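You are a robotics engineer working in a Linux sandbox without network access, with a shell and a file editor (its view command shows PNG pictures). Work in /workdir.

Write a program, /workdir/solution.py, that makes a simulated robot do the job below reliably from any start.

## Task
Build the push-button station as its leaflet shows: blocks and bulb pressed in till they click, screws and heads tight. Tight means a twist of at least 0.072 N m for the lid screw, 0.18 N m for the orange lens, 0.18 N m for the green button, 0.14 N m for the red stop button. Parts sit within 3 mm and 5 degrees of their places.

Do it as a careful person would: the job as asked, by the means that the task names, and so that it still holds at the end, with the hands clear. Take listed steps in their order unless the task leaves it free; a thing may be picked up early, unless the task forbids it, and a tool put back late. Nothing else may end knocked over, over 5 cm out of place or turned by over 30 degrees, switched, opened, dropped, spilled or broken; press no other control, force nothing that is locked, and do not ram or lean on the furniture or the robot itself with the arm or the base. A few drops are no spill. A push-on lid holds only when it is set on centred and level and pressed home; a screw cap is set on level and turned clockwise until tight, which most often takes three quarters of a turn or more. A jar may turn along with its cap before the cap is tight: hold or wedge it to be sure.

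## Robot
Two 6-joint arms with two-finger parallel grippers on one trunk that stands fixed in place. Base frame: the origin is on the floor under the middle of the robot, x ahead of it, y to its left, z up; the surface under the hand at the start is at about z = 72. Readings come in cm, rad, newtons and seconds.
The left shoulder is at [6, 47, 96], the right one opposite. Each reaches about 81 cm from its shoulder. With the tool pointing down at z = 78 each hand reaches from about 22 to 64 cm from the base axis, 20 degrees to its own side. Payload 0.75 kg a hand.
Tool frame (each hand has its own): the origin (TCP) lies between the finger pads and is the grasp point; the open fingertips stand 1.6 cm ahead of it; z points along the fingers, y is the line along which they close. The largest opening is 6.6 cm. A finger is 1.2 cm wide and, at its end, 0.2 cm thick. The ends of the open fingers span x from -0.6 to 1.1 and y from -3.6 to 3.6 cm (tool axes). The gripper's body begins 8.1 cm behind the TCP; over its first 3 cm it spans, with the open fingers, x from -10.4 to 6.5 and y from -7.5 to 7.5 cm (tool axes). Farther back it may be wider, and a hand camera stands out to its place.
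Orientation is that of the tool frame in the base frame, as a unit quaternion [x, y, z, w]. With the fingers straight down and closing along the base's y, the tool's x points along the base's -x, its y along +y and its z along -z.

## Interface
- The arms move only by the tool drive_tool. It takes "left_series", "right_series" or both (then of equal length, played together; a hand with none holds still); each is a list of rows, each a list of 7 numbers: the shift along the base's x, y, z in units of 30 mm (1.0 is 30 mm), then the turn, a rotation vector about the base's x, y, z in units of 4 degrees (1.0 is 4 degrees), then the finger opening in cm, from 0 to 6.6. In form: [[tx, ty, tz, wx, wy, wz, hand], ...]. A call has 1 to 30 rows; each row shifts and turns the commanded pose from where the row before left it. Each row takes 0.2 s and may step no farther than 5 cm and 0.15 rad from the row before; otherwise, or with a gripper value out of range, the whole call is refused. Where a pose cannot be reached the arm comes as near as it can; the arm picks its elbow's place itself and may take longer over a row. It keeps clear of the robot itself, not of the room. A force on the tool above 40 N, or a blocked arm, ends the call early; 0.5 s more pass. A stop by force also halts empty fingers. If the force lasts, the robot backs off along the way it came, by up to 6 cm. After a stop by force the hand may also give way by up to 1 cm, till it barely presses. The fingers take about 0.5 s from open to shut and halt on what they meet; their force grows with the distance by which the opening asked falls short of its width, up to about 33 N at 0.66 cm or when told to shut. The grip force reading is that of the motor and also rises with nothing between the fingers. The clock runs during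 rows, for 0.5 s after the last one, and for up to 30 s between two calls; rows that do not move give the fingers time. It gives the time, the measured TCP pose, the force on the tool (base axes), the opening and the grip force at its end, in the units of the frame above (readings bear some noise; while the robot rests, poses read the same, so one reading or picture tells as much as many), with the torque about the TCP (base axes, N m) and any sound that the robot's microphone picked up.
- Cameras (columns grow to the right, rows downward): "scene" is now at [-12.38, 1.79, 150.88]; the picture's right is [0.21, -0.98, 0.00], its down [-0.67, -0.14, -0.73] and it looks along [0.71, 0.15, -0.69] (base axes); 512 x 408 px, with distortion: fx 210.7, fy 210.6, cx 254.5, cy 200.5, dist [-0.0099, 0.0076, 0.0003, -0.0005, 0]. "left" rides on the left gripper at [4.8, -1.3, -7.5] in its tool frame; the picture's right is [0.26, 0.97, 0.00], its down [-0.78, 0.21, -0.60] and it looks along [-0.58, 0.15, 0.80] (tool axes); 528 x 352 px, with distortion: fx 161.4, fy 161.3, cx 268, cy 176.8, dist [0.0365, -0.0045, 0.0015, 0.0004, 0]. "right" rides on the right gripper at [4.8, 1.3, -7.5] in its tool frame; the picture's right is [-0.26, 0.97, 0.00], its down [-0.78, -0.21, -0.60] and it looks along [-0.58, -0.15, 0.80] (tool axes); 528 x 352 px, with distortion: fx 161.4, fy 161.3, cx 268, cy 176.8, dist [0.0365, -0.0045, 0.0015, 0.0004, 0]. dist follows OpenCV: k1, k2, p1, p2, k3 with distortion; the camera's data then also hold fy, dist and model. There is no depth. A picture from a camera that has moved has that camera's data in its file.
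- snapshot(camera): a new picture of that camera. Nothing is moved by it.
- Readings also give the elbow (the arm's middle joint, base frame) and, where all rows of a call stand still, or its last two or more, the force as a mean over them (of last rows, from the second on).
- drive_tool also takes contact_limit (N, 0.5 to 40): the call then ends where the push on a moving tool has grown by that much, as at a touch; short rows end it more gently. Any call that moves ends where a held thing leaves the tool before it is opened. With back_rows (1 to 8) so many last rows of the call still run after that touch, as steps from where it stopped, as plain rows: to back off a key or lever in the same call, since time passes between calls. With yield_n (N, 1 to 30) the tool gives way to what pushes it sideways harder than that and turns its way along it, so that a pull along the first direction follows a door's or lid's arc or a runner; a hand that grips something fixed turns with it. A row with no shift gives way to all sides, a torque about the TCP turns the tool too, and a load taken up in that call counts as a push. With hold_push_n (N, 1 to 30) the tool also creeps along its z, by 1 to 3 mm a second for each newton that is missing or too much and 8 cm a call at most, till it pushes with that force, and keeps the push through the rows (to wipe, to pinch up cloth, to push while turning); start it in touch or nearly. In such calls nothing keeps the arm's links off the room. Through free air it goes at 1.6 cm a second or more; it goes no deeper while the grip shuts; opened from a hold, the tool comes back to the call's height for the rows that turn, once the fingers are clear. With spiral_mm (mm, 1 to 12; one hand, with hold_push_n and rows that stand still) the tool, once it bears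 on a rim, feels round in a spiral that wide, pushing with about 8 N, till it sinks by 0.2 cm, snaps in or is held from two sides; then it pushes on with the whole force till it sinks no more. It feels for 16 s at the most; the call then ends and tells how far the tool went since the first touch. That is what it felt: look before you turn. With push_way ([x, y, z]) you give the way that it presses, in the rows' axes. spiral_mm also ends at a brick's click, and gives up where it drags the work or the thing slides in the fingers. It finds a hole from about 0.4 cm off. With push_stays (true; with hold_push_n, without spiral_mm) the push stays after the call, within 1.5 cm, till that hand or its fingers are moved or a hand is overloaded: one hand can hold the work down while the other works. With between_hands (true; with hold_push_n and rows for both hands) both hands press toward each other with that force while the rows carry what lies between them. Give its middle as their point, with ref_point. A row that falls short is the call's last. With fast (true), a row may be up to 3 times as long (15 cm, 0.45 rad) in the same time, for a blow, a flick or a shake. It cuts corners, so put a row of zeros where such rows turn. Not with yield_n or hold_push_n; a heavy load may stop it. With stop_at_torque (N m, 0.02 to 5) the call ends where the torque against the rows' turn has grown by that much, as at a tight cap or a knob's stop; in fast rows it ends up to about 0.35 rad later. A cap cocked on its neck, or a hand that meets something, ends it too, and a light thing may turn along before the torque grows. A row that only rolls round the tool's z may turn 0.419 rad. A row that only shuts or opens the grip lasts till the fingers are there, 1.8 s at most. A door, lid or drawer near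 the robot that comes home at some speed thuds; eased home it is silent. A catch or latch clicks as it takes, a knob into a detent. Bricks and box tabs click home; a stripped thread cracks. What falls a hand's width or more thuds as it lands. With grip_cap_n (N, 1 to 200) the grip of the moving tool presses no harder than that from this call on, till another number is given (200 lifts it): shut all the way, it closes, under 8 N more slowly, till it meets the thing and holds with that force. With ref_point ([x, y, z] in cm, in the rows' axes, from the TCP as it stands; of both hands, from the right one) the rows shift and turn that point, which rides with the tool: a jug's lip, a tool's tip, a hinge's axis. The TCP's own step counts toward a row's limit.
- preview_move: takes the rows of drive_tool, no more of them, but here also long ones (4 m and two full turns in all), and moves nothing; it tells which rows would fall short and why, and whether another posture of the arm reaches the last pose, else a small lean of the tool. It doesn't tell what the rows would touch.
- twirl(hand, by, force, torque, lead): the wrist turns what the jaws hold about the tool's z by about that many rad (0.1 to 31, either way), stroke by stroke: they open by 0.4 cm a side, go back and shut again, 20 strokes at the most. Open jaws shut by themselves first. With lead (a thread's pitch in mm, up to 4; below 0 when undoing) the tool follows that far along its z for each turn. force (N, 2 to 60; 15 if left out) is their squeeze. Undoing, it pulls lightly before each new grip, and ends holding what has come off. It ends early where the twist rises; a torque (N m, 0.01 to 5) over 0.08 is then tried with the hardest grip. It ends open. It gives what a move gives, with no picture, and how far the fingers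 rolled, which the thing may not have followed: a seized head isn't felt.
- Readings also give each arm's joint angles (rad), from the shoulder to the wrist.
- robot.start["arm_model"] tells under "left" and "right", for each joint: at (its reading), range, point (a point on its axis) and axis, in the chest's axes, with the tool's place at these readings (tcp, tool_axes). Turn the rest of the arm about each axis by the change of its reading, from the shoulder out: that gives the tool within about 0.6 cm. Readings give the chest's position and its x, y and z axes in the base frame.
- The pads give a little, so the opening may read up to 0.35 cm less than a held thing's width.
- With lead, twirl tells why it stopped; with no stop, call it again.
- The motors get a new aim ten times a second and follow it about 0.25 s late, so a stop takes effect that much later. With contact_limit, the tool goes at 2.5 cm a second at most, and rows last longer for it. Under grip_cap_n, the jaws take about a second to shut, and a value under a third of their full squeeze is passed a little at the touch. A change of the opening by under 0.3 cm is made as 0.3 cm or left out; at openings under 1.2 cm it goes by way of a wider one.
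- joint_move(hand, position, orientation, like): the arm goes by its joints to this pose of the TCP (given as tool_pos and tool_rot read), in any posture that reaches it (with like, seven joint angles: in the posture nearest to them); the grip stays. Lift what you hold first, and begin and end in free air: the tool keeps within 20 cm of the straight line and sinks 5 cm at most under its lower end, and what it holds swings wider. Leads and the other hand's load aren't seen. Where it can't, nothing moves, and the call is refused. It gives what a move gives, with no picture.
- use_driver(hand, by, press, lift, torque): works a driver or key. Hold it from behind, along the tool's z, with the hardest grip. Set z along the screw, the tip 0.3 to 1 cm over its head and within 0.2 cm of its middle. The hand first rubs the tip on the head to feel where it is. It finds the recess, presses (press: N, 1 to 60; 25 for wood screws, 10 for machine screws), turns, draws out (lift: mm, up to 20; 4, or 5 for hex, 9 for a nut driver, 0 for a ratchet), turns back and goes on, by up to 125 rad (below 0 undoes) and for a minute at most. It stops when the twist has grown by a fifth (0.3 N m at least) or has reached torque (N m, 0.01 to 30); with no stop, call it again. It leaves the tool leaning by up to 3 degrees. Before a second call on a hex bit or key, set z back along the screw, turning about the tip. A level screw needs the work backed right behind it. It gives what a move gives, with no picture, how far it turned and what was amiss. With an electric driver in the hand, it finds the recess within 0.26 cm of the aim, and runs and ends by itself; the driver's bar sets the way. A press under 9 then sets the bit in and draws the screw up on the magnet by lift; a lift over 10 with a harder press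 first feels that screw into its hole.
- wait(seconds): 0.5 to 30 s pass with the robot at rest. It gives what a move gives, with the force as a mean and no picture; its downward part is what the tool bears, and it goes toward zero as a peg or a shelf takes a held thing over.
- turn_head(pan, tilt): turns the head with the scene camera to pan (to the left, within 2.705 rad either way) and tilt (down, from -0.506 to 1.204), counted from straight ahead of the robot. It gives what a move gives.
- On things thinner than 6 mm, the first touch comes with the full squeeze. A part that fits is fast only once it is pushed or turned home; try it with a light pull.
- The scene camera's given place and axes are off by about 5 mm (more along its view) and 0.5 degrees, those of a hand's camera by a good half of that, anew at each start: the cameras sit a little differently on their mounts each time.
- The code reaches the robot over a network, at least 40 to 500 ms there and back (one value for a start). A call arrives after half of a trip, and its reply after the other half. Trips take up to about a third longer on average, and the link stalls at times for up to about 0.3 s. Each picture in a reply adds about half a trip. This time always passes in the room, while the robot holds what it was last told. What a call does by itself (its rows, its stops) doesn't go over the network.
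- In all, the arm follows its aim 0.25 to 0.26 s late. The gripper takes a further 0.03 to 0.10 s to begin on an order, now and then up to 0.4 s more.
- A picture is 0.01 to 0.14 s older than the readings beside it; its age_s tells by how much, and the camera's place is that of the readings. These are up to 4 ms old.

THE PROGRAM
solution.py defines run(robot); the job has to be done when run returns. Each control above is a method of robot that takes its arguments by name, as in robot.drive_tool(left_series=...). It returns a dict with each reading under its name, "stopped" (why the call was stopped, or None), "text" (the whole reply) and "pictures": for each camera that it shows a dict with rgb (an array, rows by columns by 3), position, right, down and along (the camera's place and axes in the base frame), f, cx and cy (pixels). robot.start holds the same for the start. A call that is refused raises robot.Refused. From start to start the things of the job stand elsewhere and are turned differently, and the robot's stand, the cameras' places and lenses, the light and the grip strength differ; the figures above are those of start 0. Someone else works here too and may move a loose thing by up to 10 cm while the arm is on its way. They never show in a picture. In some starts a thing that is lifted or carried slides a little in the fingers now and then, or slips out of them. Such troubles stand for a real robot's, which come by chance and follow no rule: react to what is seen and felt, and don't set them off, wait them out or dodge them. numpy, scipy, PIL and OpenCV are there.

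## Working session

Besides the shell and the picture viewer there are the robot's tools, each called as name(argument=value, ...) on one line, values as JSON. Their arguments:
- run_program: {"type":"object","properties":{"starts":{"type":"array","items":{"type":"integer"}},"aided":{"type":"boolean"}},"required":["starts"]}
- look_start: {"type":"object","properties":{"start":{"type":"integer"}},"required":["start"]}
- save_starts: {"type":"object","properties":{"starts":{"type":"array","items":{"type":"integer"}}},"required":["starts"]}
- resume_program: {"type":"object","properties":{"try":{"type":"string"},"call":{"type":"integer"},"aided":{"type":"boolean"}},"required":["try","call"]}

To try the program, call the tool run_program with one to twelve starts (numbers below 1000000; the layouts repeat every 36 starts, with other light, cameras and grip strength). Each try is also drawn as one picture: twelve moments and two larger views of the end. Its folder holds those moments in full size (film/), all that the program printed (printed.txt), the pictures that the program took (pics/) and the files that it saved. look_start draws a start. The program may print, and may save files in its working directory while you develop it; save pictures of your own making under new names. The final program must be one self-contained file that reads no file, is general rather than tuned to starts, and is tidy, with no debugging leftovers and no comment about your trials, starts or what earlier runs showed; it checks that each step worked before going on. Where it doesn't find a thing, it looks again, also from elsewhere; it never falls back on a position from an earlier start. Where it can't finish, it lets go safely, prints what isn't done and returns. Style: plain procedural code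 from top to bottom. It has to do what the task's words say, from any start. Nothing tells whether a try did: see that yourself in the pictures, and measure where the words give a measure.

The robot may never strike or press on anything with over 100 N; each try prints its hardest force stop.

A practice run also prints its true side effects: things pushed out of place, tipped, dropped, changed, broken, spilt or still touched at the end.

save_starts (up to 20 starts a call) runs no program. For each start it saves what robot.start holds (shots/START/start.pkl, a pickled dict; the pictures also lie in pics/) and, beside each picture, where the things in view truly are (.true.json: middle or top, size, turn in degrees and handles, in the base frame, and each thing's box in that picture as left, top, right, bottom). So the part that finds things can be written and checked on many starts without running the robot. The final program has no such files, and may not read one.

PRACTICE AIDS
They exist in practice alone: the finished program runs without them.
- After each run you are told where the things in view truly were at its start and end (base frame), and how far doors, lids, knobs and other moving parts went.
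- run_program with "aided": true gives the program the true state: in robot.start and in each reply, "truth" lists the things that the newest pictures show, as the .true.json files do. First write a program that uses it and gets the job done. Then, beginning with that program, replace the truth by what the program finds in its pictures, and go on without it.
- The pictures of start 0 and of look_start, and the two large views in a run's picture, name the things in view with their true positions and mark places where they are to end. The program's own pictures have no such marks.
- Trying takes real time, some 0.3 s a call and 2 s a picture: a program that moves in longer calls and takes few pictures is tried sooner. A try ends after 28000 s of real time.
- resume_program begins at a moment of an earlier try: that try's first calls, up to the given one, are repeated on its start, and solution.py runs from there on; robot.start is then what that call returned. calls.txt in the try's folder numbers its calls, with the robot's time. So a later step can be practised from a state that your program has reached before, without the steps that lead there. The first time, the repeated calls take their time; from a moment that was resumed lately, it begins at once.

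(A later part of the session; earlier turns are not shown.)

```bash
cd /workdir && cat src/60_finding.py src/70_planning.py
```

```text
# ---------------------------------------------------------------- finding loose parts
# A colour is log(red / green), log(blue / green) and log(brightness), each taken against the board's wood
# in the same light; then the spread of these three.

COLOURS = {"wood": (0, 0, -0.05, 0.04, 0.06, 0.35), "mat": (-0.24, 0.3, -0.06, 0.05, 0.06, 0.13),
           "white": (-0.2, 0.31, 0.35, 0.05, 0.06, 0.2), "black": (-0.19, 0.3, -0.95, 0.07, 0.09, 0.3),
           "red": (0.85, 0.22, -0.8, 0.22, 0.1, 0.5), "green": (-0.9, -0.18, 0.1, 0.2, 0.15, 0.5),
           "orange": (0.36, -0.5, -0.2, 0.08, 0.3, 0.5), "yellow": (0, -0.85, 0.1, 0.05, 0.3, 0.5),
           "cream": (-0.13, -0.05, 0.15, 0.035, 0.06, 0.3)}
CONFUSED = [{"steel", "white"}, {"steel", "black"}, {"cream", "white"}, {"cream", "yellow"}, {"orange", "red"}]
PATCH, OUTLINE = 72, 44
POSSIBLE, LIKELY, SURE = 0.18, 0.28, 0.42


def on_bench(cell, points):
    local = apply(inverse(cell["poses"]["board"]), points)
    return (local[..., 0] > -19) & (local[..., 0] < 30) & (np.abs(local[..., 1] - 2) < 53)


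def tints(cell, view):
    """For each colour, how likely each pixel of a view is to show it (0 to 255)."""
    if "tints" in view:
        return view["tints"]
    red, green, blue = np.log(cv2.GaussianBlur(view["rgb"].astype(np.float32), (0, 0), 0.6) + 10).transpose(2, 0, 1)
    features = np.array([red - green, blue - green, green])
    coarse = features[:, 2::4, 2::4].copy()
    ground = on_level(view, np.indices(coarse.shape[1:]).reshape(2, -1).T[:, ::-1] * 4 + 2, BOARD_TOP)
    local = np.abs(apply(inverse(cell["poses"]["board"]), ground)).reshape(*coarse.shape[1:], 3)
    on_board = (local < (16.2, 36.7, 1)).all(-1)
    covered, on_case = (hidden(view["camera"][:3, 3], ground, solids, 0).reshape(on_board.shape)
                        for solids in (view["solids"] + solids_about(cell, [*PARTS, "case"]), solids_of(cell, "case")))
    bare = on_bench(cell, ground).reshape(on_board.shape) & ~covered & ~on_case
    coarse[:2, ~on_board] -= np.float32(COLOURS["mat"][:2])[:, None]
    cast = np.median(coarse[:2, bare | (bare.sum() < 100)], axis=1)[:, None, None]
    weight = np.float32(bare & (np.abs(coarse[:2] - cast).sum(0) < 0.15)) + 1e-4
    for _ in range(2):
        shade = cv2.GaussianBlur(coarse[2] * weight, (0, 0), 4) / cv2.GaussianBlur(weight, (0, 0), 4)
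        weight /= 1 + ((coarse[2] - shade) / 0.12) ** 2
    features[:2] -= cast
    features[2] -= cv2.resize(shade, green.shape[::-1])
    odds = {}
    for colour, numbers in COLOURS.items():
        mean, spread = np.float32(numbers).reshape(2, 3, 1, 1)
        odds[colour] = (1 + (((features - mean) / spread) ** 2).sum(0) / 6) ** -5 / np.sqrt(spread.prod())
    odds["mat"] *= cv2.resize(np.float32(1.01 - on_board), green.shape[::-1])
    total = sum(odds.values())
    odds["steel"] = odds["white"] + odds["black"]
    view["tints"] = {colour: np.uint8(255 * (1.5 * part / total - 0.3).clip(0, 1)) for colour, part in odds.items()}
    view["tints"]["open"] = cv2.resize(cv2.erode(np.uint8(255 * ~covered), None), green.shape[::-1])
    return view["tints"]


def clear_views(views, spot, others, count):
    """The nearest views that have a free sight of a spot."""
    probes = spot + 1.2 * np.array([X, -X, Y, -Y, 0.5 * Z])
    rated = []
    for view in views:
        eye = view["camera"][:3, 3]
        seen = (in_picture(view, *project(view, probes)) & ~hidden(eye, probes, view["solids"] + others)).mean()
        if seen > 0.5:
            rated.append((np.linalg.norm(eye - spot) / seen ** 2, view))
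    return [view for _, view in sorted(rated, key=lambda entry: entry[0])[:count]]


def backdrop(cell, name):
    """The known solids in two lists: those that could be taken for a part by their colour, and the others."""
    own, similar, distinct = PARTS[name]["colour"], list(DECK["solids"]), []
    for other in cell["poses"].keys() - {name}:
        for k, solid in enumerate(solids_of(cell, other)):
            colour = own
            if other in PARTS:
                colour = PARTS[other]["colour"] if PARTS[other]["paint"][k][1] else "steel"
            elif other == "case":
                colour = "black" if k else "white"
            (similar if colour == own or {colour, own} in CONFUSED else distinct).append(solid)
    return similar, distinct


def telling(cell, view, part, points, solids, margin):
    """At which points a part would stand out in a view against its backdrop, and at which against the bare bench."""
    eye = view["camera"][:3, 3]
    ground = eye + (points - eye) * ((BOARD_TOP + 0.02 + margin - eye[2]) / np.minimum(points[:, 2:] - eye[2], -0.1))
    similar, distinct = (first_hit(eye, ground, group, -margin) for group in (view["solids"] + solids[0], solids[1]))
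    gap = np.linalg.norm(points - eye, axis=1) - distinct * np.linalg.norm(ground - eye, axis=1)
    clear = on_bench(cell, ground) & (similar >= distinct) & ((distinct == 1) | (gap < 0.7 * part["radius"]))
    return clear, clear & (distinct == 1)


def patch_of(cell, view, part, spot, solids):
    """The part's colours in a view, on a square that faces the camera around a spot."""
    eye = view["camera"][:3, 3]
    along = unit(spot - eye)
    right = unit(np.cross(view["camera"][:3, 1], along))
    axes, step = np.array([right, np.cross(along, right), along]), part["radius"] / 17
    points = spot + (np.indices((PATCH, PATCH)).reshape(2, -1).T[:, ::-1] - PATCH / 2) * step @ axes[:2]
    pixels, depth = project(view, points.reshape(PATCH, PATCH, 3))
    known, bare = (mask.reshape(PATCH, PATCH) & in_picture(view, pixels, depth, 1)
                   for mask in telling(cell, view, part, points, solids, 0))
    own, grey = (sample(tints(cell, view)[colour], pixels) * mask / np.float32(255)
                 for colour, mask in ((part["colour"], known), ("steel", bare)))
    layers = np.dstack([np.maximum(own, 0.35 * grey), np.maximum(grey, 0.35 * own), known - own])
    return {"eye": eye, "axes": axes, "spot": spot, "scale": np.linalg.norm(spot - eye) / step, "layers": layers,
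            "coloured": own.sum()}


def in_patch(patch, points):
    local = (points - patch["eye"]) @ patch["axes"].T
    return local[..., :2] / local[..., 2:] * patch["scale"]


def silhouettes(patch, part, poses):
    """For each pose, where a patch would show the part's colour, and where its other materials."""
    drawn = np.zeros((len(poses), OUTLINE, OUTLINE, 2), np.float32)
    placed = [apply(poses, corners) for corners, _ in part["paint"]]
    polygons = [np.int32((0.97 * in_patch(patch, corners) + OUTLINE / 2) * 16) for corners in placed]
    for k, order in enumerate(np.argsort([-corners.mean(1) @ patch["axes"][2] for corners in placed], axis=0).T):
        for j in order:
            cv2.fillConvexPoly(drawn[k], cv2.convexHull(polygons[j][k]), (1, 0) if part["paint"][j][1] else (0, 1), shift=4)
    return drawn


def overlap(patches, part, poses, shifts):
    """How well the part's outline covers its colours (0 to 1), at each pose moved by each shift."""
    common, either = 0, 30
    for patch in patches:
        corners = np.rint(in_patch(patch, patch["spot"] + shifts) + (PATCH - OUTLINE) / 2).clip(0, PATCH - OUTLINE)
        windows = np.array([patch["layers"][y:y + OUTLINE, x:x + OUTLINE] for x, y in corners.astype(int)])
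        drawn = silhouettes(patch, part, poses)
        common += np.tensordot(drawn, windows[..., :2], ((1, 2, 3),) * 2)
        either += np.tensordot(drawn[..., 0] + drawn[..., 1], windows[..., 2], ((1, 2),) * 2) + patch["coloured"]
    return common / either


def upright(up):
    """The least rotation that turns a direction upward."""
    return rot(unit(np.cross(up, Z) + 1e-9 * Y) * acos(np.clip(up[2], -1, 1)))


def resting(part, R, spot, level):
    """The pose of a part that is turned by R, with its middle over a spot and its lowest point at a level."""
    x, y = spot[:2] - (R @ part["middle"])[:2]
    return pose(R, (x, y, level - (part["corners"] @ R[2]).min()))


def turned_up(part, ups):
    """Rotations that bring each of a part's directions upward, in all the turns in which it looks different."""
    return [rot_z(2 * pi * k / 24) @ upright(up) for up in ups for k in range(24 // part["turns"] if abs(up[2]) > 0.999 else 24)]


def ways_to_lie(cell, part, spot):
    """Poses in which a part may lie near a spot: on the board, on the mat or across the step between them."""
    board = cell["poses"]["board"]
    local = apply(inverse(board), spot)[:2]
    beyond = np.abs(local) - (16.5, 37)
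    edge = np.cross(Z, board[:3, beyond.argmax()]) * np.sign(local[beyond.argmax()])
    grounds = [(0, BOARD_TOP)] * int(beyond.max() < 1.5) + [(0, TABLE)] * int(beyond.max() > 0)
    grounds += [(radians(14), TABLE), (radians(28), TABLE)] * int(-1 < beyond.max() < 3)
    return [resting(part, rot(tilt * edge) @ R, spot, level) for tilt, level in grounds for R in turned_up(part, part["rests"])]


def ways_to_lodge(part, heights, spot, effort):
    """Poses in which a part may have lodged on what stands at a spot or, with more effort, lean on what stands beside it."""
    ground = height_at(heights, spot + np.c_[circle(0, 0, 1, 12), np.zeros(12)] * [[[0.5]], [[min(part["radius"], 3)]]])
    if ground[0].max() < BOARD_TOP + 0.3 and (effort == 1 or np.ptp(ground) < 0.3):
        return []
    ups = unit([up for up in product(range(-effort, effort + 1), repeat=3)
                if np.gcd.reduce(up) == 1 and (part["turns"] < ROUND or up[0] >= 0 == up[1])])
    poses = np.array([resting(part, R, spot, BOARD_TOP) for R in turned_up(part, ups)])
    poses[:, 2, 3] -= clearance(heights, poses, part["shape"]["edges"][::3, :3])
    return list(poses)


def screw_hole(cell, name, spot):
    """The hole of the screws' holder that lies at a spot, if the part is a screw."""
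    holes = apply(cell["poses"]["board"], SCREW_HOLES)
    return next((hole for hole in holes if name in SCREWS and np.linalg.norm((hole - spot)[:2]) < 1), None)


def in_sight(views, part, T, others):
    """1 if most of a part at T would be seen in one of the views, less if it would be hidden or inside other things."""
    points = apply(T, part["shape"]["edges"][::5, :3])
    return min(1.3 * max(1 - hidden(view["camera"][:3, 3], points, others, 0.2).mean() for view in views), 1)


def recognise(cell, views, name, spot, effort=1):
    """The pose near a spot that best fits a part, and its score (0 to 1). With more effort, more poses are tried."""
    part, others, hole = PARTS[name], solids_about(cell, [name]), screw_hole(cell, name, spot)
    views = clear_views(views, spot if hole is None else hole, others, 3)
    if not views:
        return None, 0
    if hole is not None:
        starts = [standing(*hole[:2] + aside, BOARD_TOP) for aside in product((-0.4, 0, 0.4), repeat=2)]
        return best_fit([fit(views, SCREW, T, near_pose(T, (0.2, 0.2, 0.05), 0.5), (5, 3, 2), others) for T in starts])[:2]
    solids, heights = backdrop(cell, name), relief(cell, [name])["fine"]
    patches, hollows = [patch_of(cell, view, part, spot, solids) for view in views], cv2.erode(heights, np.ones((7, 7)))

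    def refined(T):
        level = (part["rests"] @ T[2, :3]).max() > 0.999
        for height_sd, tilt_sd, belief in [(0.04, 0.3, 1)] * int(level) + [(0.3, 8, 0.88 if level else 0.95)]:
            prior = near_pose(T, (*[0.2 + part["radius"] / 20] * 2, height_sd), (tilt_sd, tilt_sd, 8))
            T, found, _ = fit(views, part["shape"], T, prior, (int(3 + part["radius"]), 4, 2, 2), others)
            belief *= in_sight(views, part, T, others) * (0.85 if name in PLATES and T[2, 2] < 0 else 1)
            belief *= np.clip(1.35 + clearance(hollows, T, part["corners"]), 0.75, 1)
            yield T, belief * overlap(patches, part, T[None], np.zeros((1, 3)))[0, 0] ** 0.6 * found

    lodged = ways_to_lodge(part, heights, spot, effort)
    poses = ways_to_lie(cell, part, spot) + lodged + [T for other, T in cell["poses"].items() if other == name and lodged]
    shifts = np.array(list(product(range(-7, 8), range(-7, 8), range(-4 * effort * bool(lodged), 1, 4)))) * part["radius"] / 10
    scores = overlap(patches, part, np.array(poses), shifts)
    starts = []
    for k in np.argsort(-scores.max(1))[:60 * effort ** 3]:
        fresh = all(np.linalg.norm(difference(poses[k], other)[3:]) > 0.4 for other in starts)
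        if fresh and len(starts) < (10 if lodged else 4) * effort ** 2 and scores[k].max() > max(0.25, scores.max() - 0.1 * effort):
            starts.append(shift(shifts[scores[k].argmax()]) @ poses[k])
    starts += [T @ shift(k * part["radius"] / 12 * Z) for T in starts[:effort - 1] for k in (-2, -1, 1, 2)]
    return best_fit([(None, 0)] + [result for T in starts for result in refined(T)])


def likely_spots(cell, views, name, count):
    """The spots of the bench at which the views agree most on a part's colour."""
    part, solids = PARTS[name], backdrop(cell, name)
    grid = np.stack(np.meshgrid(np.arange(-18.5, 29, 0.5), np.arange(-50, 55, 0.5), [0], indexing="ij"), -1)[:, :, 0]
    points = apply(cell["poses"]["board"], grid)
    heights = relief(cell, ["leaflet", *(PARTS.keys() - cell["fitted"].keys())])["fine"]
    points[..., 2] = cv2.blur(height_at(heights, points), (3, 3)) + part["lying height"]
    votes, weights = 0, 0.3
    for view in views:
        pixels, depth = project(view, points)
        weight = (25 / np.linalg.norm(points - view["camera"][:3, 3], axis=-1).clip(22)) ** 3
        weight *= in_picture(view, pixels, depth) * sample(tints(cell, view)["open"], pixels) / 255
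        vote = weight * sample(tints(cell, view)[part["colour"]], pixels) / 255
        vote[vote > 0.01] *= telling(cell, view, part, points[vote > 0.01], solids, 0.25)[0]
        votes, weights = votes + vote, weights + weight
    size = 0.6 * np.ptp(part["corners"][:, :2], axis=0).mean()
    agreement = cv2.GaussianBlur(votes / weights, (0, 0), size) - 1.5 * cv2.GaussianBlur(votes / weights, (0, 0), 2.5 * size)
    spots, high = [], BOARD_TOP + part["lying height"] + 1
    for _ in range(count):
        spots.append(points.reshape(-1, 3)[agreement.argmax()])
        agreement[np.linalg.norm((points - spots[-1])[..., :2], axis=-1) < max(3, size)] = -1
        if sum(spot[2] > high for spot in spots) == count // 2:
            agreement[points[..., 2] > high] = -1
    return spots


def note_part(cell, views, name, T):
    """Keeps the pose of a part. The lid's ends are alike but for its ribs."""
    if name == "lid":
        T = max((T, T @ pose(rot_z(pi))), key=lambda turned: edges_found(views, join(RIBS, {**LID, "edges": LID["edges"][:0]}), turned))
    cell["poses"][name] = T


def search(cell, views):
    """Looks all over the views for the parts that are still loose. Keeps, as leads, other spots where each might be."""
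    loose = [name for name in PARTS if name not in cell["fitted"] and name not in cell["done"]]
    for name in loose:
        cell["poses"].pop(name, None)
    for name in sorted(loose, key=lambda name: (name in PLATES, -PARTS[name]["radius"])):
        taken = [middle_of(cell, other) for other in loose if other in cell["poses"]]
        usual = [apply(cell["poses"]["board"], spot) for spot in USUAL_SPOTS.get(name, [])]
        finds = []
        for spot in usual + likely_spots(cell, views, name, 7):
            if all(np.linalg.norm((spot - other)[:2]) > 1.8 for other in taken) and all(find[1] < SURE for find in finds):
                finds.append((*recognise(cell, views, name, spot), spot))
        finds.sort(key=lambda find: -find[1])
        if finds and finds[0][1] > POSSIBLE:
            note_part(cell, views, name, finds[0][0])
            finds = [find for find in finds[1:] if find[1] > POSSIBLE]
        cell["leads"][name] = [spot for _, _, spot in finds[:3]]


def middle_of(cell, name):
    return apply(cell["poses"][name], PARTS[name]["middle"])


def nearest_arm(cell, spot):
    return cell["arms"]["left" if spot[1] > 0 else "right"]


def inspect(cell, name, spot):
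    """Takes a close look for a part at a spot. Returns its pose, the score and the pictures."""
    arm = nearest_arm(cell, spot)
    views = look_from(cell, arm, close_poses(cell, arm, spot, [name]))
    T, score = recognise(cell, views, name, spot)
    if score < SURE + 0.08:
        T, score = best_fit([(T, score), recognise(cell, views, name, spot, 2)])
    debug("inspect", cell, views[1], PARTS[name]["shape"], shift(spot) if T is None else T, name, score, spot, dump=views)
    return T, score, views


def locate(cell, name):
    """Measures where a loose part lies. If it is not where it was, the whole bench is searched anew."""
    for enough in (LIKELY, POSSIBLE):
        if enough == POSSIBLE:
            search(cell, survey(cell))
        best = (None, 0, [])
        for spot in ([middle_of(cell, name)] if name in cell["poses"] else []) + cell["leads"].pop(name, []):
            if best[1] < SURE:
                best = best_fit([best, inspect(cell, name, spot)])
        if best[1] > enough:
            return note_part(cell, best[2], name, best[0])
    raise Setback(f"the {name} was not found")
# ---------------------------------------------------------------- planning grips and regrips

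def grips_of(part):
    """Every way to hold a part: the tool's poses in the part's frame, the widths gripped and the costs."""
    grips = []
    for middle, axis, width, cost in part["grips"]:
        points = np.array([finger_points(width + 0.15), finger_points(width + 0.8)])
        for turn, flip, bite in product(np.radians(range(0, 360, 10)), (1, -1), part["bites"]):
            along = rot(turn * axis) @ (unit(np.cross(Y, axis)) if abs(axis[2]) > 1e-6 else -Z)
            R = np.c_[np.cross(flip * axis, along), flip * axis, along]
            G = pose(R, middle - R @ (PAD_X, 0, FINGER_TIP - bite))
            placed = apply(G, points)
            shut, ajar = np.min([(placed @ planes[:, :3].T + planes[:, 3]).max(2) for _, planes in part["shape"]["solids"]], (0, 2))
            if shut >= 0:
                grips.append((G, width, cost + 1.5 * (part["bites"][0] - bite) + 2 * (ajar < part.get("margin", -1))))
    return [np.array(column) for column in zip(*grips)]


def rough_grips(part, T):
    """Grips from all round on a part that lies at T, each by the two spots that stand out farthest."""
    grips = []
    for axis in np.c_[circle(0, 0, 1, 36)[:18], np.zeros(18)] @ T[:3, :3]:
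        spans = part["corners"] @ axis
        a, b = (part["corners"][np.abs(spans - end) < 0.1].mean(0) for end in (spans.min(), spans.max()))
        skew = np.linalg.norm(np.cross(unit(a - b), axis))
        grips += [((a + b) / 2 + aside * np.cross(axis, T[2, :3]), axis, np.ptp(spans), 3 * skew + abs(aside))
                  for aside in (-0.35, 0, 0.35)]
    return grips_of({**part, "grips": grips, "bites": (0.5, 0.25, 0.6 - part["lying height"])})


def alike(part, T):
    """The poses in which a part looks as it does at T, as far as they matter for gripping it."""
    turns = part["turns"]
    if turns == ROUND and abs(T[2, 2]) < 0.75:
        T, turns = T @ pose(rot_z(atan2(T[2, 1], T[2, 0]))), 2
    return [T @ pose(rot_z(2 * pi * k / turns)) for k in range(turns)]


def posture_cost(q):
    """High where the arm is near its limits or nearly straight in the elbow or the wrist."""
    usable = ((q > JOINT_LOW + 0.1) & (q < JOINT_HIGH - (0.1, 0.01, 0.1, 0.1, 0.1, 0.1))).all(-1)
    usable &= (q[..., 2] > 0.5) & (np.abs(q[..., 3]) < 2) & (q[..., 4] > 0.22)
    return np.where(usable, 6 * (1.05 - q[..., 2]).clip(0) ** 2 + 3 * (0.75 - q[..., 4]).clip(0) ** 2
                    + 30 * (q[..., 1] - 1.18).clip(0) + 0.01 * q[..., 5] ** 2, np.inf)


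def holding_costs(arm, room, poses, grips):
    """For each pose of a part and each grip, how awkward it is to take the part or to let it go.

    Poses in which the step has already met a setback count as more awkward.
    """
    tools, widths, _ = grips
    heights = np.einsum("pi,gij->pgj", poses[:, 2, :3], tools[:, :3, :3])
    costs = np.full(heights.shape[:2], np.inf)
    for width in np.unique(widths):
        p, g = np.nonzero((heights[..., 2] < -0.45) & (np.abs(heights[..., 1]) < 0.6) & (widths == width))
        T = poses[p] @ tools[g]
        cost = posture_cost(readings_for(arm, T)) + 0.4 * np.arccos(-T[:, 2, 2].clip(-1, 1)) ** 2 + 2 * T[:, 2, 1] ** 2
        p, g, T, cost = (column[np.isfinite(cost)] for column in (p, g, T, cost))
        tight = clearance(room["fine"], T, np.vstack([finger_points(width + 0.1), finger_points(width + 0.6)]))
        spread = clearance(room["fine"], T, finger_points(width + 1.5))
        body, rail = (clearance(room["wide"], T, points) for points in (BODY_POINTS, RAIL_AND_CAMERAS))
        cost += 4 * (0.15 - tight).clip(0) + 0.3 * (spread < 0) + 0.7 * ((1 - body).clip(0, 1.5) ** 2 + (1.5 - rail).clip(0) ** 2)
        cost += sum(0.6 * (np.abs(T - shunned)[:, :3] < (0.3, 0.3, 0.3, 6)).all((1, 2)) for shunned in arm["shunned"])
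        costs[p, g] = np.where((tight > 0) & (rail > -0.3), cost, np.inf)
    return costs


def free_spots(cell, room, radius):
    """Bare spots of the bench on which a part can be put down: one handy for each arm and two between them."""
    heights = raised(room["fine"], moved(join(DRIVER_BAY, *cell["lanes"]), cell["poses"]["board"])["solids"])
    points = np.dstack([*(np.indices(MAP_SIZE) * MAP_STEP + MAP_CORNER[:, None, None]), heights])
    levels = [np.uint8((np.abs(heights - level) < 0.05) & on_bench(cell, points)) for level in (BOARD_TOP, TABLE)]
    space = sum(cv2.distanceTransform(bare, cv2.DIST_L2, 5) for bare in levels) * MAP_STEP - 1.5 * levels[1]
    space, points = space[::5, ::5], points[::5, ::5]
    left, right = (np.linalg.norm((points - shoulder(hand))[..., :2], axis=-1) for hand in SIDE)
    cramped = 4 * (radius + 3.5 - space).clip(0) + 1000 * (space < radius + 0.7)
    spots = []
    for cost in (np.abs(left - 44), np.abs(right - 44), 2 * np.maximum(left, right), 2 * np.maximum(left, right)):
        if cramped.min() < 1000:
            spots.append(points.reshape(-1, 3)[(cost + cramped + 0.05 * np.abs(points[..., 1])).argmin()])
            cramped = cramped + 1000 * (np.linalg.norm(points - spots[-1], axis=-1) < 5)
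    return spots


def resting_places(cell, room, part):
    """Poses in which a part can be put down, each with its cost."""
    return [(resting(part, R, spot, spot[2]), 1.5 + 0.3 * k) for spot in free_spots(cell, room, part["radius"])
            for k, up in enumerate(part["rests"][:part["steady"]]) for R in turned_up(part, [up])]


def rough_move(cell, room, name):
    """A move that only gets a part away from a corner or from the end of the arms' reach; None if there is none."""
    arms, T = list(cell["arms"].values()), alike(PARTS[name], cell["poses"][name])[0]
    grips = rough_grips(PARTS[name], T)
    costs = np.vstack([holding_costs(arm, room, T[None], grips) for arm in arms]) + grips[2]
    if not np.isfinite(costs.min()):
        return None
    hand, hold = np.unravel_index(costs.argmin(), costs.shape)
    return {"arm": arms[hand], "from": T, "to": None, "final": False, "grip": grips[0][hold], "width": grips[1][hold]}


def plan(cell, name, goals):
    """The first move of the easiest way to bring a part to one of the goal poses, with regrips where needed."""
    part, room = PARTS[name], relief(cell, [name])
    arms, grips = list(cell["arms"].values()), grips_of(part)
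    for stops in ([], resting_places(cell, room, part)):
        places = [(cell["poses"][name], np.inf)] + [(T, 0) for T in goals] + stops
        owner, poses = map(np.array, zip(*[(k, T) for k, (place, _) in enumerate(places) for T in alike(part, place)]))
        final = (owner > 0) & (owner <= len(goals))
        costs = np.array([holding_costs(arm, room, poses, grips) for arm in arms]) * (1 + final[:, None])
        costs += 6 * (name in SCREWS) * np.outer(final, np.arccos(-grips[0][:, 2, 2].clip(-1, 1)) ** 2)
        tolls, remaining = np.array([toll for _, toll in places])[owner], np.where(final, 0, np.inf)
        for _ in range(4):
            leaving = costs + remaining[:, None]
            taking = costs + leaving.min(1, keepdims=True) + grips[2]
            best = np.minimum.reduceat(taking.min((0, 2)), np.searchsorted(owner, range(len(places))))
            remaining = np.where(final, 0, best[owner] + tolls)
        if best[0] < 1.7:
            break
    if not np.isfinite(best[0]):
        return rough_move(cell, room, name)
    first = taking[:, owner == 0]
    hand, start, hold = np.unravel_index(first.argmin(), first.shape)
    end = leaving[hand, :, hold].argmin()
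    return {"arm": arms[hand], "from": poses[start], "to": poses[end], "final": final[end], "grip": grips[0][hold],
            "width": grips[1][hold]}


def costs_as_held(cell, arm, poses):
    """How awkward it is to bring the held part to each of some poses, as it now sits in the hand."""
    grips = [np.array([inverse(arm["in hand"])]), np.array([arm["gap"]]), None]
    return holding_costs(arm, relief(cell), np.array(poses), grips)[:, 0]
```

```bash
cd /workdir && cat src/80_handling.py src/85_fitting.py src/86_tightening.py
```

```text
# ---------------------------------------------------------------- picking up and putting down

TIPS, PADS = np.array([PAD_X, 0, FINGER_TIP]), np.array([PAD_X, 0, 0.4])


def opening_for(cell, name, T, width):
    """An opening at which the fingers, at T, stand well clear both of a part and of its neighbours."""
    room, extra = relief(cell, [name])["fine"], 0.6
    while extra < 1.9 and clearance(room, T, finger_points(width + 1.5 * extra + 0.4)) > 0:
        extra += 0.2
    return width + extra


def grip(cell, arm):
    set_fingers(cell, arm, 0, 1)
    set_fingers(cell, arm, 0, 2)


def lift(cell, arm, height):
    shift_command(cell, arm, [k * Z for k in (0.5, *np.linspace(1.2, height, round(height)))])


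def fit_in_hand(view, part, in_hand, others, pivot_sd):
    """Fits a part that is pinched between the fingers: it can slide along the pads and pivot between them."""
    tool, pads, creep = view["tool"], shift(TIPS - 0.3 * Z), part["creep"]
    spread = np.r_[creep * np.array([1, 0.64, 1]), np.radians([2, pivot_sd, 2])]

    def prior(T):
        return difference(inverse(tool) @ T @ inverse(in_hand) @ pads, pads) / spread

    T, found, length = fit([view], part["shape"], tool @ in_hand, prior, (14,) * (creep > 0.2) + (8, 4, 2, 2), others)
    return inverse(tool) @ T, found * length / (length + 20)


def steely(view):
    """A view in which steel stands out, by its share of blue, and the lid's holes do not."""
    red, _, blue = view["rgb"].astype(np.float32).transpose(2, 0, 1)
    return {**view, "tone": cv2.GaussianBlur(np.dstack([(blue - 0.5 * red).clip(0) + 10] * 3), (0, 0), 0.5)}


def fit_screw_point(view, in_hand):
    """Fits the point of a held screw, which pivots easily about its head."""
    tool, head, fits = view["tool"], shift(3.8 * Z), []
    for angle in np.linspace(-0.3, 0.3, 11):
        start = nudge(in_hand @ head, np.r_[0, 0, 0, 0, angle, 0])

        def prior(T):
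            return difference(inverse(tool) @ T @ head, start) / (0.01, 0.01, 0.01, 0.03, 0.06, 0.01)

        T, found, length = fit([view], detail(SCREW, 0, 1.2), tool @ start @ inverse(head), prior, (3, 2, 2))
        fits.append((inverse(tool) @ T, found * min(length / 13, 1)))
    return best_fit(fits)


def look_at_hand(cell, arm, guesses=()):
    """Measures how the held part sits between the fingers: about as it was gripped, or as in one of the guesses.

    Returns the picture, with the part as a solid in it, and whether the part was made out.
    """
    view, part, others = photograph(cell, arm), PARTS[arm["holds"]], solids_about(cell)
    creeps = (0, 0.35, 0.7) if arm["holds"] == "screwdriver" else (0,)
    starts = [T @ shift(k * Z) for T in (arm["as gripped"], *guesses) for k in creeps]
    in_hand, found = best_fit([fit_in_hand(view, part, T, others, 2 if arm["holds"] in HEADS else 6) for T in starts])
    if found < 0.7 and arm["holds"] not in SCREWS:
        slides = [pose(rot_y(angle), TIPS + (x, 0, z)) @ shift(-TIPS) @ arm["as gripped"]
                  for x, z, angle in product((-0.4, 0, 0.4), (-0.3, 0.15, 0.6), (-0.5, 0, 0.5))]
        slid = best_fit([fit_in_hand(view, part, T, others, 6) for T in slides])
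        if slid[1] > found + 0.1:
            in_hand, found = slid
            arm["as gripped"] = in_hand
    if arm["holds"] in SCREWS:
        pointed = fit_screw_point(steely(view), in_hand)
        in_hand, found = pointed if pointed[1] > 0.55 else (in_hand, found)
    elif arm["holds"] == "screwdriver":
        arm["as gripped"] = in_hand
    debug("hand", cell, view, part["shape"], view["tool"] @ in_hand, found, difference(in_hand @ inverse(arm["in hand"]) @ shift(TIPS), shift(TIPS)), arm["gap"])
    arm["in hand"] = in_hand
    view["solids"] = view["solids"] + moved(part["shape"], view["tool"] @ in_hand)["solids"]
    return view, found > 0.22 and arm["gap"] > 0.2


def pick(cell, name, move):
    """Takes a loose part from where it is seen at the last moment."""
    arm, part, width = move["arm"], PARTS[name], move["width"]
    T = move["from"] @ move["grip"]
    make_way(cell, arm)
    travel(cell, arm, shift(4.5 * unit(Z - T[:3, 2])) @ T, 6.6)
    view, prior = photograph(cell, arm), near_pose(move["from"], (0.3, 0.3, 0.05), (0.7, 0.7, 4))
    seen, found, _ = fit([view], part["shape"], move["from"], prior, (6, 3, 2), solids_about(cell, [name]))
    debug("hover", cell, view, part["shape"], seen, found, difference(seen, move["from"]))
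    if found < 0.22:
        raise Setback(f"the {name} is not where it was")
    if part["turns"] == ROUND:
        seen = seen @ pose(rot_z(-yaw_of(inverse(move["from"]) @ seen)))
    T = seen @ move["grip"]
    arm["opening"] = opening_for(cell, name, T, width)
    align(cell, arm, shift(0.6 * Z) @ T, TIPS, 0.1)
    lower(cell, arm, TIPS, apply(T, TIPS))
    grip(cell, arm)
    debug("grip", cell, arm["gap"], width, difference(tool_pose(arm), T))
    off = difference(inverse(T) @ tool_pose(arm), pose())
    arm["in hand"] = arm["as gripped"] = inverse(move["grip"] @ pose(rot_y(off[4]), off[:3] * (1, 0, 1)))
    arm["holds"] = name
    cell["poses"].pop(name)
    glide(cell, arm, shift(4 * Z) @ tool_pose(arm))
    if not (-0.45 < arm["gap"] - width < 0.3 and look_at_hand(cell, arm)[1]):
        raise Setback(f"the {name} was not gripped")


def drag_free(cell, name):
    """Sets shut fingers on a part that they cannot get round, and drags it to where there is more room."""
    points, heights = apply(cell["poses"][name], PARTS[name]["shape"]["edges"][:, :3]), relief(cell, [name])["fine"]
    way = min(np.c_[circle(0, 0, 1, 24), np.zeros(24)],
              key=lambda way: sum((height_at(heights, points + k * way) - points[:, 2]).clip(0).mean() for k in range(1, 5)) + 0.01 * way[0])
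    middle = middle_of(cell, name)
    arm, top = nearest_arm(cell, middle), np.r_[middle[:2], points[:, 2].max()]
    T = pose(viewpoint(cell, arm, middle, 1)[:3, :3], top) @ shift(-TIPS)
    make_way(cell, arm)
    travel(cell, arm, shift(3 * Z) @ T, 0)
    align(cell, arm, shift(Z) @ T, TIPS, 0.15)
    lower(cell, arm, TIPS, middle - Z, give=0.3)
    debug("dragging", cell, way, apply(tool_pose(arm), TIPS) - top, arm["force"], T[:3, 2])
    shift_command(cell, arm, np.linspace(0, 3, 13)[1:, None] * way)
    debug("dragged", cell, apply(tool_pose(arm), TIPS) - top, arm["force"])
    lift(cell, arm, 4)


def let_go(cell, arm):
    relax(cell, arm)
    name, T = arm["holds"], tool_pose(arm)
    cell["poses"][name], arm["holds"] = T @ arm["in hand"], None
    set_fingers(cell, arm, opening_for(cell, name, T, arm["gap"] + 0.1), 3)
    lift(cell, arm, 4)


def choose_turn(cell, arm, goal):
    """Of the turns in which the held part looks the same, goes by the handiest for a goal. Returns whether any will do."""
    count = PARTS[arm["holds"]]["turns"]
    turns = [pose(rot_z(2 * pi * k / count)) for k in range(count)]
    costs = costs_as_held(cell, arm, [goal @ turn for turn in turns]) + 0.3 * (np.arange(count) > 0)
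    for key in ("in hand", "as gripped"):
        arm[key] = arm[key] @ inverse(turns[costs.argmin()])
    return np.isfinite(costs.min())


def carry(cell, arm, goal, height):
    """Brings the held part to a height above a goal, also if it slides on the way. Returns the picture from there."""
    for _ in range(4):
        if not choose_turn(cell, arm, shift(1.4 * Z) @ goal):
            break
        before = arm["in hand"]
        travel(cell, arm, shift(height * Z) @ goal @ inverse(before))
        view, held = look_at_hand(cell, arm)
        if held and np.linalg.norm(difference(arm["in hand"], before) * (1, 1, 1, 3, 3, 3)) < 0.5:
            return view
    raise Setback(f"the {arm['holds']} has slid in the fingers")


def put_down(cell, arm, goal):
    carry(cell, arm, goal, 3)
    middle, T = apply(arm["in hand"], PARTS[arm["holds"]]["middle"]), goal @ inverse(arm["in hand"])
    align(cell, arm, shift(0.5 * Z) @ T, middle, 0.5)
    lower(cell, arm, middle, apply(T, middle) - 0.1 * Z)
    let_go(cell, arm)


def lay_aside(cell, arm):
    """Puts the held part on a free spot in whatever way the grip allows, feeling for the board."""
    room, part = relief(cell), PARTS[arm["holds"]]
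    places, tolls = zip(*[(T, toll) for place, toll in resting_places(cell, room, part) for T in alike(part, place)])
    costs = costs_as_held(cell, arm, [shift(0.3 * Z) @ T for T in places]) + tolls
    if np.isfinite(costs.min()):
        T = places[costs.argmin()] @ inverse(arm["in hand"])
    else:
        spot = min(free_spots(cell, room, part["radius"]), key=lambda spot: np.linalg.norm(spot - shoulder(arm["hand"])))
        T = pointing(arm["hand"], spot, 10)
        T[2, 3] -= clearance(room["fine"], T, np.vstack([TIPS, apply(arm["in hand"], part["corners"])]))
    travel(cell, arm, shift(4 * Z) @ T)
    align(cell, arm, shift(2 * Z) @ T, TIPS, 0.5)
    lower(cell, arm, TIPS, apply(T, TIPS) - Z)
    let_go(cell, arm)
# ---------------------------------------------------------------- fitting parts
# A "place" is a part's pose in the frame of the case.

def spiral(step, count):
    """Offsets that cover a disc evenly, from its middle outward."""
    return [step * k ** 0.5 * np.array([cos(2.4 * k), sin(2.4 * k)]) for k in (0, *range(count - 1))]


def station_in(cell, view):
    """Where the case, with all that is fitted to it, appears in a view, and the share of its edges found."""
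    T, others = cell["poses"]["case"], solids_about(cell, ["case", *cell["fitted"]])
    result = fit([view], station_shape(cell), T, near_pose(T, (0.4, 0.4, 0.1), (0.5, 0.5, 2)), (8, 4, 2, 2), others)
    if result[1] < 0.6:
        starts = [T @ standing(x, y, 0, yaw) for x, y, yaw in product((-0.6, 0.6), (-0.6, 0.6), (-0.1, 0, 0.1))]
        result = best_fit([result] + [fit([view], station_shape(cell), start, near_pose(start, (0.5, 0.5, 0.1), (0.5, 0.5, 3)),
                                          (10, 5, 3, 2), others) for start in starts])
    debug("station", cell, view, station_shape(cell), result[0], result[1], difference(result[0], T))
    return result[:2]


def sight_station(cell, view):
    seen, found = station_in(cell, view)
    if found < 0.35:
        cell["lost"] = True
        raise Setback("the case is not where it was")
    move_station(cell, seen)
    return seen


def held_pose(arm):
    return tool_pose(arm) @ arm["in hand"]


def feel_round(cell, arm):
    """Lets the held part seek its hole under a light push."""
    rows = {arm["hand"] + "_series": [[0] * 6 + [arm["opening"]]] * 3}
    take_readings(cell, cell["robot"].drive_tool(**rows, hold_push_n=3, spiral_mm=3, push_way=[0, 0, -1]))
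    arm["aim"], arm["synced"] = arm["q"].copy(), False


def correct_depth(arm, excess):
    """A part that touches too high up is farther from the camera than it looked."""
    eye = inverse(tool_pose(arm)) @ camera_at(arm["hand"], arm["errors"], arm["q"])
    along = unit(arm["in hand"][:3, 3] - eye[:3, 3])
    arm["as gripped"] = shift(0.8 * np.clip(excess, -0.15, 0.3) * along) @ arm["in hand"]


def settle(cell, arm, place):
    """Lowers a part that has passed the rim. Returns whether it is seen to be in."""
    goal, proud = cell["poses"]["case"] @ place, PARTS[arm["holds"]]["proud"]
    lower(cell, arm, arm["in hand"][:3, 3], goal[:3, 3] + 0.5 * proud * Z, give=0.4, gently=arm["holds"] in PLATES)
    felt = difference(held_pose(arm), goal) * np.eye(6)[2]
    view, seen = look_at_hand(cell, arm)
    off = difference(held_pose(arm), sight_station(cell, view) @ place) if seen else felt
    if off[2] < -0.3:
        off = felt
    debug("settled", cell, arm["holds"], off, arm["force"])
    return off[2] < proud + 0.25 and hypot(*off[:2]) < 0.5 and hypot(*off[3:5]) < 0.25


def sink_screw(cell, arm, place):
    """Lowers a screw into the lid as far as it goes. Returns whether it is well in."""
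    goal = apply(cell["poses"]["case"] @ place, 0.3 * Z)
    height = lower(cell, arm, arm["in hand"][:3, 3], goal, give=0.4, gently=True) + 0.3
    debug("sunk", cell, height, held_pose(arm)[:3, 3] - goal, arm["force"])
    if height > SHANK - 1:
        correct_depth(arm, height - SHANK)
    return height < 2


def set_in(cell, arm, place):
    """Brings the held part over its place and feels its way past the rim."""
    name, clicks = arm["holds"], cell["clicks"]
    entry, proud = PARTS[name]["entry"], PARTS[name]["proud"]
    pivots = name in SCREWS + PLATES
    for count, offset in enumerate(spiral(0.04, 10 if pivots else 5)):
        goal = sight_station(cell, carry(cell, arm, cell["poses"]["case"] @ place, entry + 3)) @ place
        align(cell, arm, shift((entry + 0.5) * Z) @ goal @ inverse(arm["in hand"]), arm["in hand"][:3, 3], 0.3)
        goal = sight_station(cell, look_at_hand(cell, arm)[0]) @ place
        foot = arm["in hand"][:3, 3]
        align(cell, arm, shift((*offset, entry + 0.2)) @ goal @ inverse(arm["in hand"]), foot, 0.05)
        debug("aligned", cell, name, count, difference(held_pose(arm), goal))
        lower(cell, arm, foot, goal[:3, 3] + max(0.5 * proud, entry - 0.4) * Z, give=0.3, gently=pivots)
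        sunk = entry - difference(held_pose(arm), goal)[2]
        debug("lower", cell, sunk, difference(held_pose(arm), goal), arm["force"])
        if sunk < 0.19:
            correct_depth(arm, -sunk)
            if (count or name == "bulb") and not pivots:
                feel_round(cell, arm)
                sunk = entry - difference(held_pose(arm), goal)[2]
                debug("felt", cell, difference(held_pose(arm), goal), arm["force"])
        if (sunk >= 0.19 and (sink_screw if name in SCREWS else settle)(cell, arm, place)) or cell["clicks"] > clicks:
            return
        lift(cell, arm, entry + 2.5)
    raise Setback(f"the {name} did not go in")


def press_home(cell, arm, clicks):
    """Presses harder and harder till more clicks than these have been heard."""
    aim = arm["aim"]
    for force in range(8, 44, 4):
        if cell["clicks"] == clicks and np.linalg.norm(arm["force"]) < 32:
            send(cell, arm, [aim + bearing(arm, -force * Z)] * 2)
            debug("press", cell, force, held_pose(arm)[:3, 3], arm["force"])
    send(cell, arm, [aim])
    if cell["clicks"] == clicks:
        raise Setback(f"the {arm['holds']} did not click")


def fit_near_place(cell, views, name, place):
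    """The pose, at or about its place in the station, that best fits a part; and the share of its edges found."""
    shape, others, T = PARTS[name]["shape"], solids_about(cell, [name]), cell["poses"]["case"] @ place
    starts = [(start, 0.3, 4) for start in (T, shift(0.3 * Z) @ T, shift(0.6 * Z) @ T, cell["poses"].get(name, T))]
    if name in PLATES:
        starts += [(T @ standing(0, 0, 0.05, yaw), 0.05, (1.5, 1.5, 4)) for yaw in np.radians(range(0, 360, 10))]
    if name in SCREWS:
        views = views + [steely(view) for view in views]
        starts += [(shift(aside) @ T, 0.2, 3) for aside in product((-0.8, -0.4, 0, 0.4, 0.8), (-0.8, -0.4, 0, 0.4, 0.8), [0.7])]
    fits = [fit(views, shape, start, near_pose(start, *spread), (reach, 3, 2, 2), others)
            for start, *spread in starts for reach in (3, 6)]
    usual = np.median([length for _, _, length in fits])
    return best_fit([(T, found * min(length / (usual + 1), 1) ** 0.5) for T, found, length in fits])


def measure_fit(cell, arm, name, place):
    """How far a part sits from its place, as seen from three sides; None if it is not seen there."""
    spot = apply(cell["poses"]["case"] @ place, PARTS[name]["corners"].max(0) * Z)
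    views = look_from(cell, arm, close_poses(cell, arm, spot, [name]))
    sightings = [station_in(cell, view) for view in views]
    move_station(cell, best_fit(sightings)[0])
    case = cell["poses"]["case"]
    for view, (seen, _) in zip(views, sightings):
        view["camera"] = case @ inverse(seen) @ view["camera"]
    T, found = fit_near_place(cell, views, name, place)
    debug("check", cell, views[0], PARTS[name]["shape"], T, name, found, difference(inverse(case) @ T, place), dump=views)
    cell["poses"][name] = T
    return difference(inverse(case) @ T, place) if found > (0.3 if name in SNAPS + SCREWS else 0.42) else None


def close_enough(part, off, proud):
    top = off[:3] + np.cross(off[3:], part["corners"].max(0) * Z)
    return (hypot(*top[:2]) < 0.3 and -0.17 < off[2] < proud + 0.15 and hypot(*off[3:5]) < 0.02 + 0.2 / part["radius"]
            and (part["turns"] == ROUND or abs(off[5]) < radians(4)))


def sits_well(cell, arm, name, place, proud):
    """Whether a part is seen in its place, standing at most so much proud. In doubt the other hand looks too."""
    offs = (measure_fit(cell, viewer, name, place) for viewer in (arm, other_arm(cell, arm)))
    return any(off is not None and close_enough(PARTS[name], off, proud) for off in offs)


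def fetch(cell, name, goals):
    """Gets a located part into a hand in a grip that suits one of the goals. Returns the arm and that goal."""
    for _ in range(6):
        move = plan(cell, name, goals)
        if move is None:
            drag_free(cell, name)
        else:
            debug("PLAN", cell, name, move["arm"]["hand"], move["final"], move["width"], (move["from"] @ move["grip"])[:3, 2], "rough" if move["to"] is None else (move["to"] @ move["grip"])[:3, 2])
            pick(cell, name, move)
            if move["final"]:
                return move["arm"], move["to"]
            if move["to"] is None:
                lay_aside(cell, move["arm"])
            else:
                put_down(cell, move["arm"], move["to"])
        locate(cell, name)
    raise Setback(f"no good grip on the {name} was found")


def install(cell, name):
    """Brings a part to its place in the station, and checks that it sits there. What has clicked in is not pulled out again."""
    locate(cell, name)
    part, case = PARTS[name], cell["poses"]["case"]
    place = shift(part["place"])
    if name not in cell["clicked"] or np.linalg.norm(middle_of(cell, name) - apply(case @ place, part["middle"])) > 1:
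        above = shift((1.4 if name in SCREWS else 0.5 * part["proud"]) * Z)
        arm, goal = fetch(cell, name, [case @ place @ above])
        place, clicks = inverse(case) @ goal @ inverse(above), cell["clicks"]
        set_in(cell, arm, place)
        if name in SNAPS:
            press_home(cell, arm, clicks)
            cell["clicked"].append(name)
        let_go(cell, arm)
        if not sits_well(cell, arm, name, place, part["proud"]):
            raise Setback(f"the {name} does not sit in its place")
    cell["fitted"][name] = place
    for inside in SNAPS if name == "lid" else []:
        cell["fitted"].pop(inside, None), cell["poses"].pop(inside, None)
        cell["done"].append(inside)


def secure(cell, name):
    """Fits a part unless it is seen to sit in its place already."""
    place = cell["fitted"].get(name)
    if place is None or not sits_well(cell, cell["arms"]["right"], name, place, PARTS[name]["proud"]):
        cell["fitted"].pop(name, None)
        install(cell, name)


def put_aside(cell, name):
    """Takes a located part to a free spot of the bench, upright if it can stand."""
    goals = [T for T, _ in resting_places(cell, relief(cell, [name]), PARTS[name])]
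    put_down(cell, *fetch(cell, name, [T for T in goals if T[2, 2] > 0.9] or goals))
# ---------------------------------------------------------------- turning with the fingers

def upright_tool(arm, case, name, height, roll, point):
    """The pose of an upright tool, rolled by an angle, that has one of its points at a height over a part's place."""
    spot = apply(case, PARTS[name]["place"] + height * Z)
    return pointing(arm["hand"], spot, 0) @ pose(rot_z(roll)) @ shift(-point)


def turn_wrist(cell, arm, steps, torque, point=np.zeros(3)):
    """Turns the tool clockwise about one of its points. Returns after how many rad the twist rose to a torque, if at all."""
    command, start = forward(arm["hand"], arm["aim"]), arm["q"][5]
    aims = [joints_for(arm["hand"], command @ pose(rot_z(angle), point) @ shift(-point)) for angle in np.cumsum(steps)]
    stop = drive(cell, arm, aims, stop_at_torque=torque)
    return abs(arm["q"][5] - start) if stop and "torque" in stop else np.inf


def twist_head(cell, arm, name, steps, offset, torque):
    """Grips a head from above, its axis offset from the wrist's along the pads, and turns it. Returns as turn_wrist."""
    _, height, width = THREADS[name]
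    hold = name, height + FINGER_TIP, -sum(steps) / 2, offset * X
    travel(cell, arm, shift(3 * Z) @ upright_tool(arm, cell["poses"]["case"], *hold), width + 1.2)
    T = upright_tool(arm, sight_station(cell, photograph(cell, arm)), *hold)
    align(cell, arm, shift(0.4 * Z) @ T, TIPS, 0.07)
    lower(cell, arm, TIPS, apply(T, TIPS), give=0.3)
    grip(cell, arm)
    debug("gripped", cell, apply(inverse(T) @ tool_pose(arm), TIPS) - TIPS, arm["force"], arm["gap"])
    turned = turn_wrist(cell, arm, steps, torque) if abs(arm["gap"] - width) < 0.3 else np.inf
    debug("turned", cell, name, torque, turned, arm["moment"][2], arm["force"], arm["gap"], spy=arm)
    relax(cell, arm)
    set_fingers(cell, arm, width + 1.2, 3)
    lift(cell, arm, 3.2)
    return turned


def run_down(cell, name):
    """Turns a screw in with the fingers, till it is seen to be down or they can do no more."""
    arm = cell["arms"]["right"]
    make_way(cell, arm)
    for strokes in (5, 3):
        for _ in range(strokes):
            twist_head(cell, arm, name, [0.2] * 28, 0.1, 0.2)
        off = measure_fit(cell, arm, name, cell["fitted"][name])
        if off is not None and off[2] < 0.15:
            return


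def tighten(cell, name):
    """Runs a head down and then twists it well past what is asked, till a new grip meets that twist at once."""
    arm, needed = cell["arms"]["right"], HEADS[name][0]
    make_way(cell, arm)
    for _ in range(12):
        if twist_head(cell, arm, name, [0.2] * 28, 0.1, 0.8 * needed) < np.inf:
            if any(twist_head(cell, arm, name, [0.1] * 16, 0.25, 1.25 * needed) < 0.8 for _ in range(2)):
                break
    else:
        raise Setback(f"the {name} did not get tight")
    if not sits_well(cell, arm, name, cell["fitted"][name], 0.1):
        raise Setback(f"the {name} is not screwed right down")


def take_off(cell, name):
    """Unscrews a head and puts it aside."""
    arm = cell["arms"]["right"]
    make_way(cell, arm)
    for _ in range(4):
        twist_head(cell, arm, name, [-0.2] * 28, 0.1, 1)
    del cell["fitted"][name]
    locate(cell, name)
    put_aside(cell, name)


def mount_head(cell, name, plate):
    """Screws a head on over its plate. If the plate has turned aside by then, the head comes off again."""
    if name not in cell["fitted"]:
        secure(cell, plate)
    secure(cell, name)
    tighten(cell, name)
    off = measure_fit(cell, cell["arms"]["right"], plate, cell["fitted"][plate])
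    if off is not None and abs(off[5]) > radians(8):
        take_off(cell, name)
        raise Setback(f"the {plate} has turned under the {name}")
```

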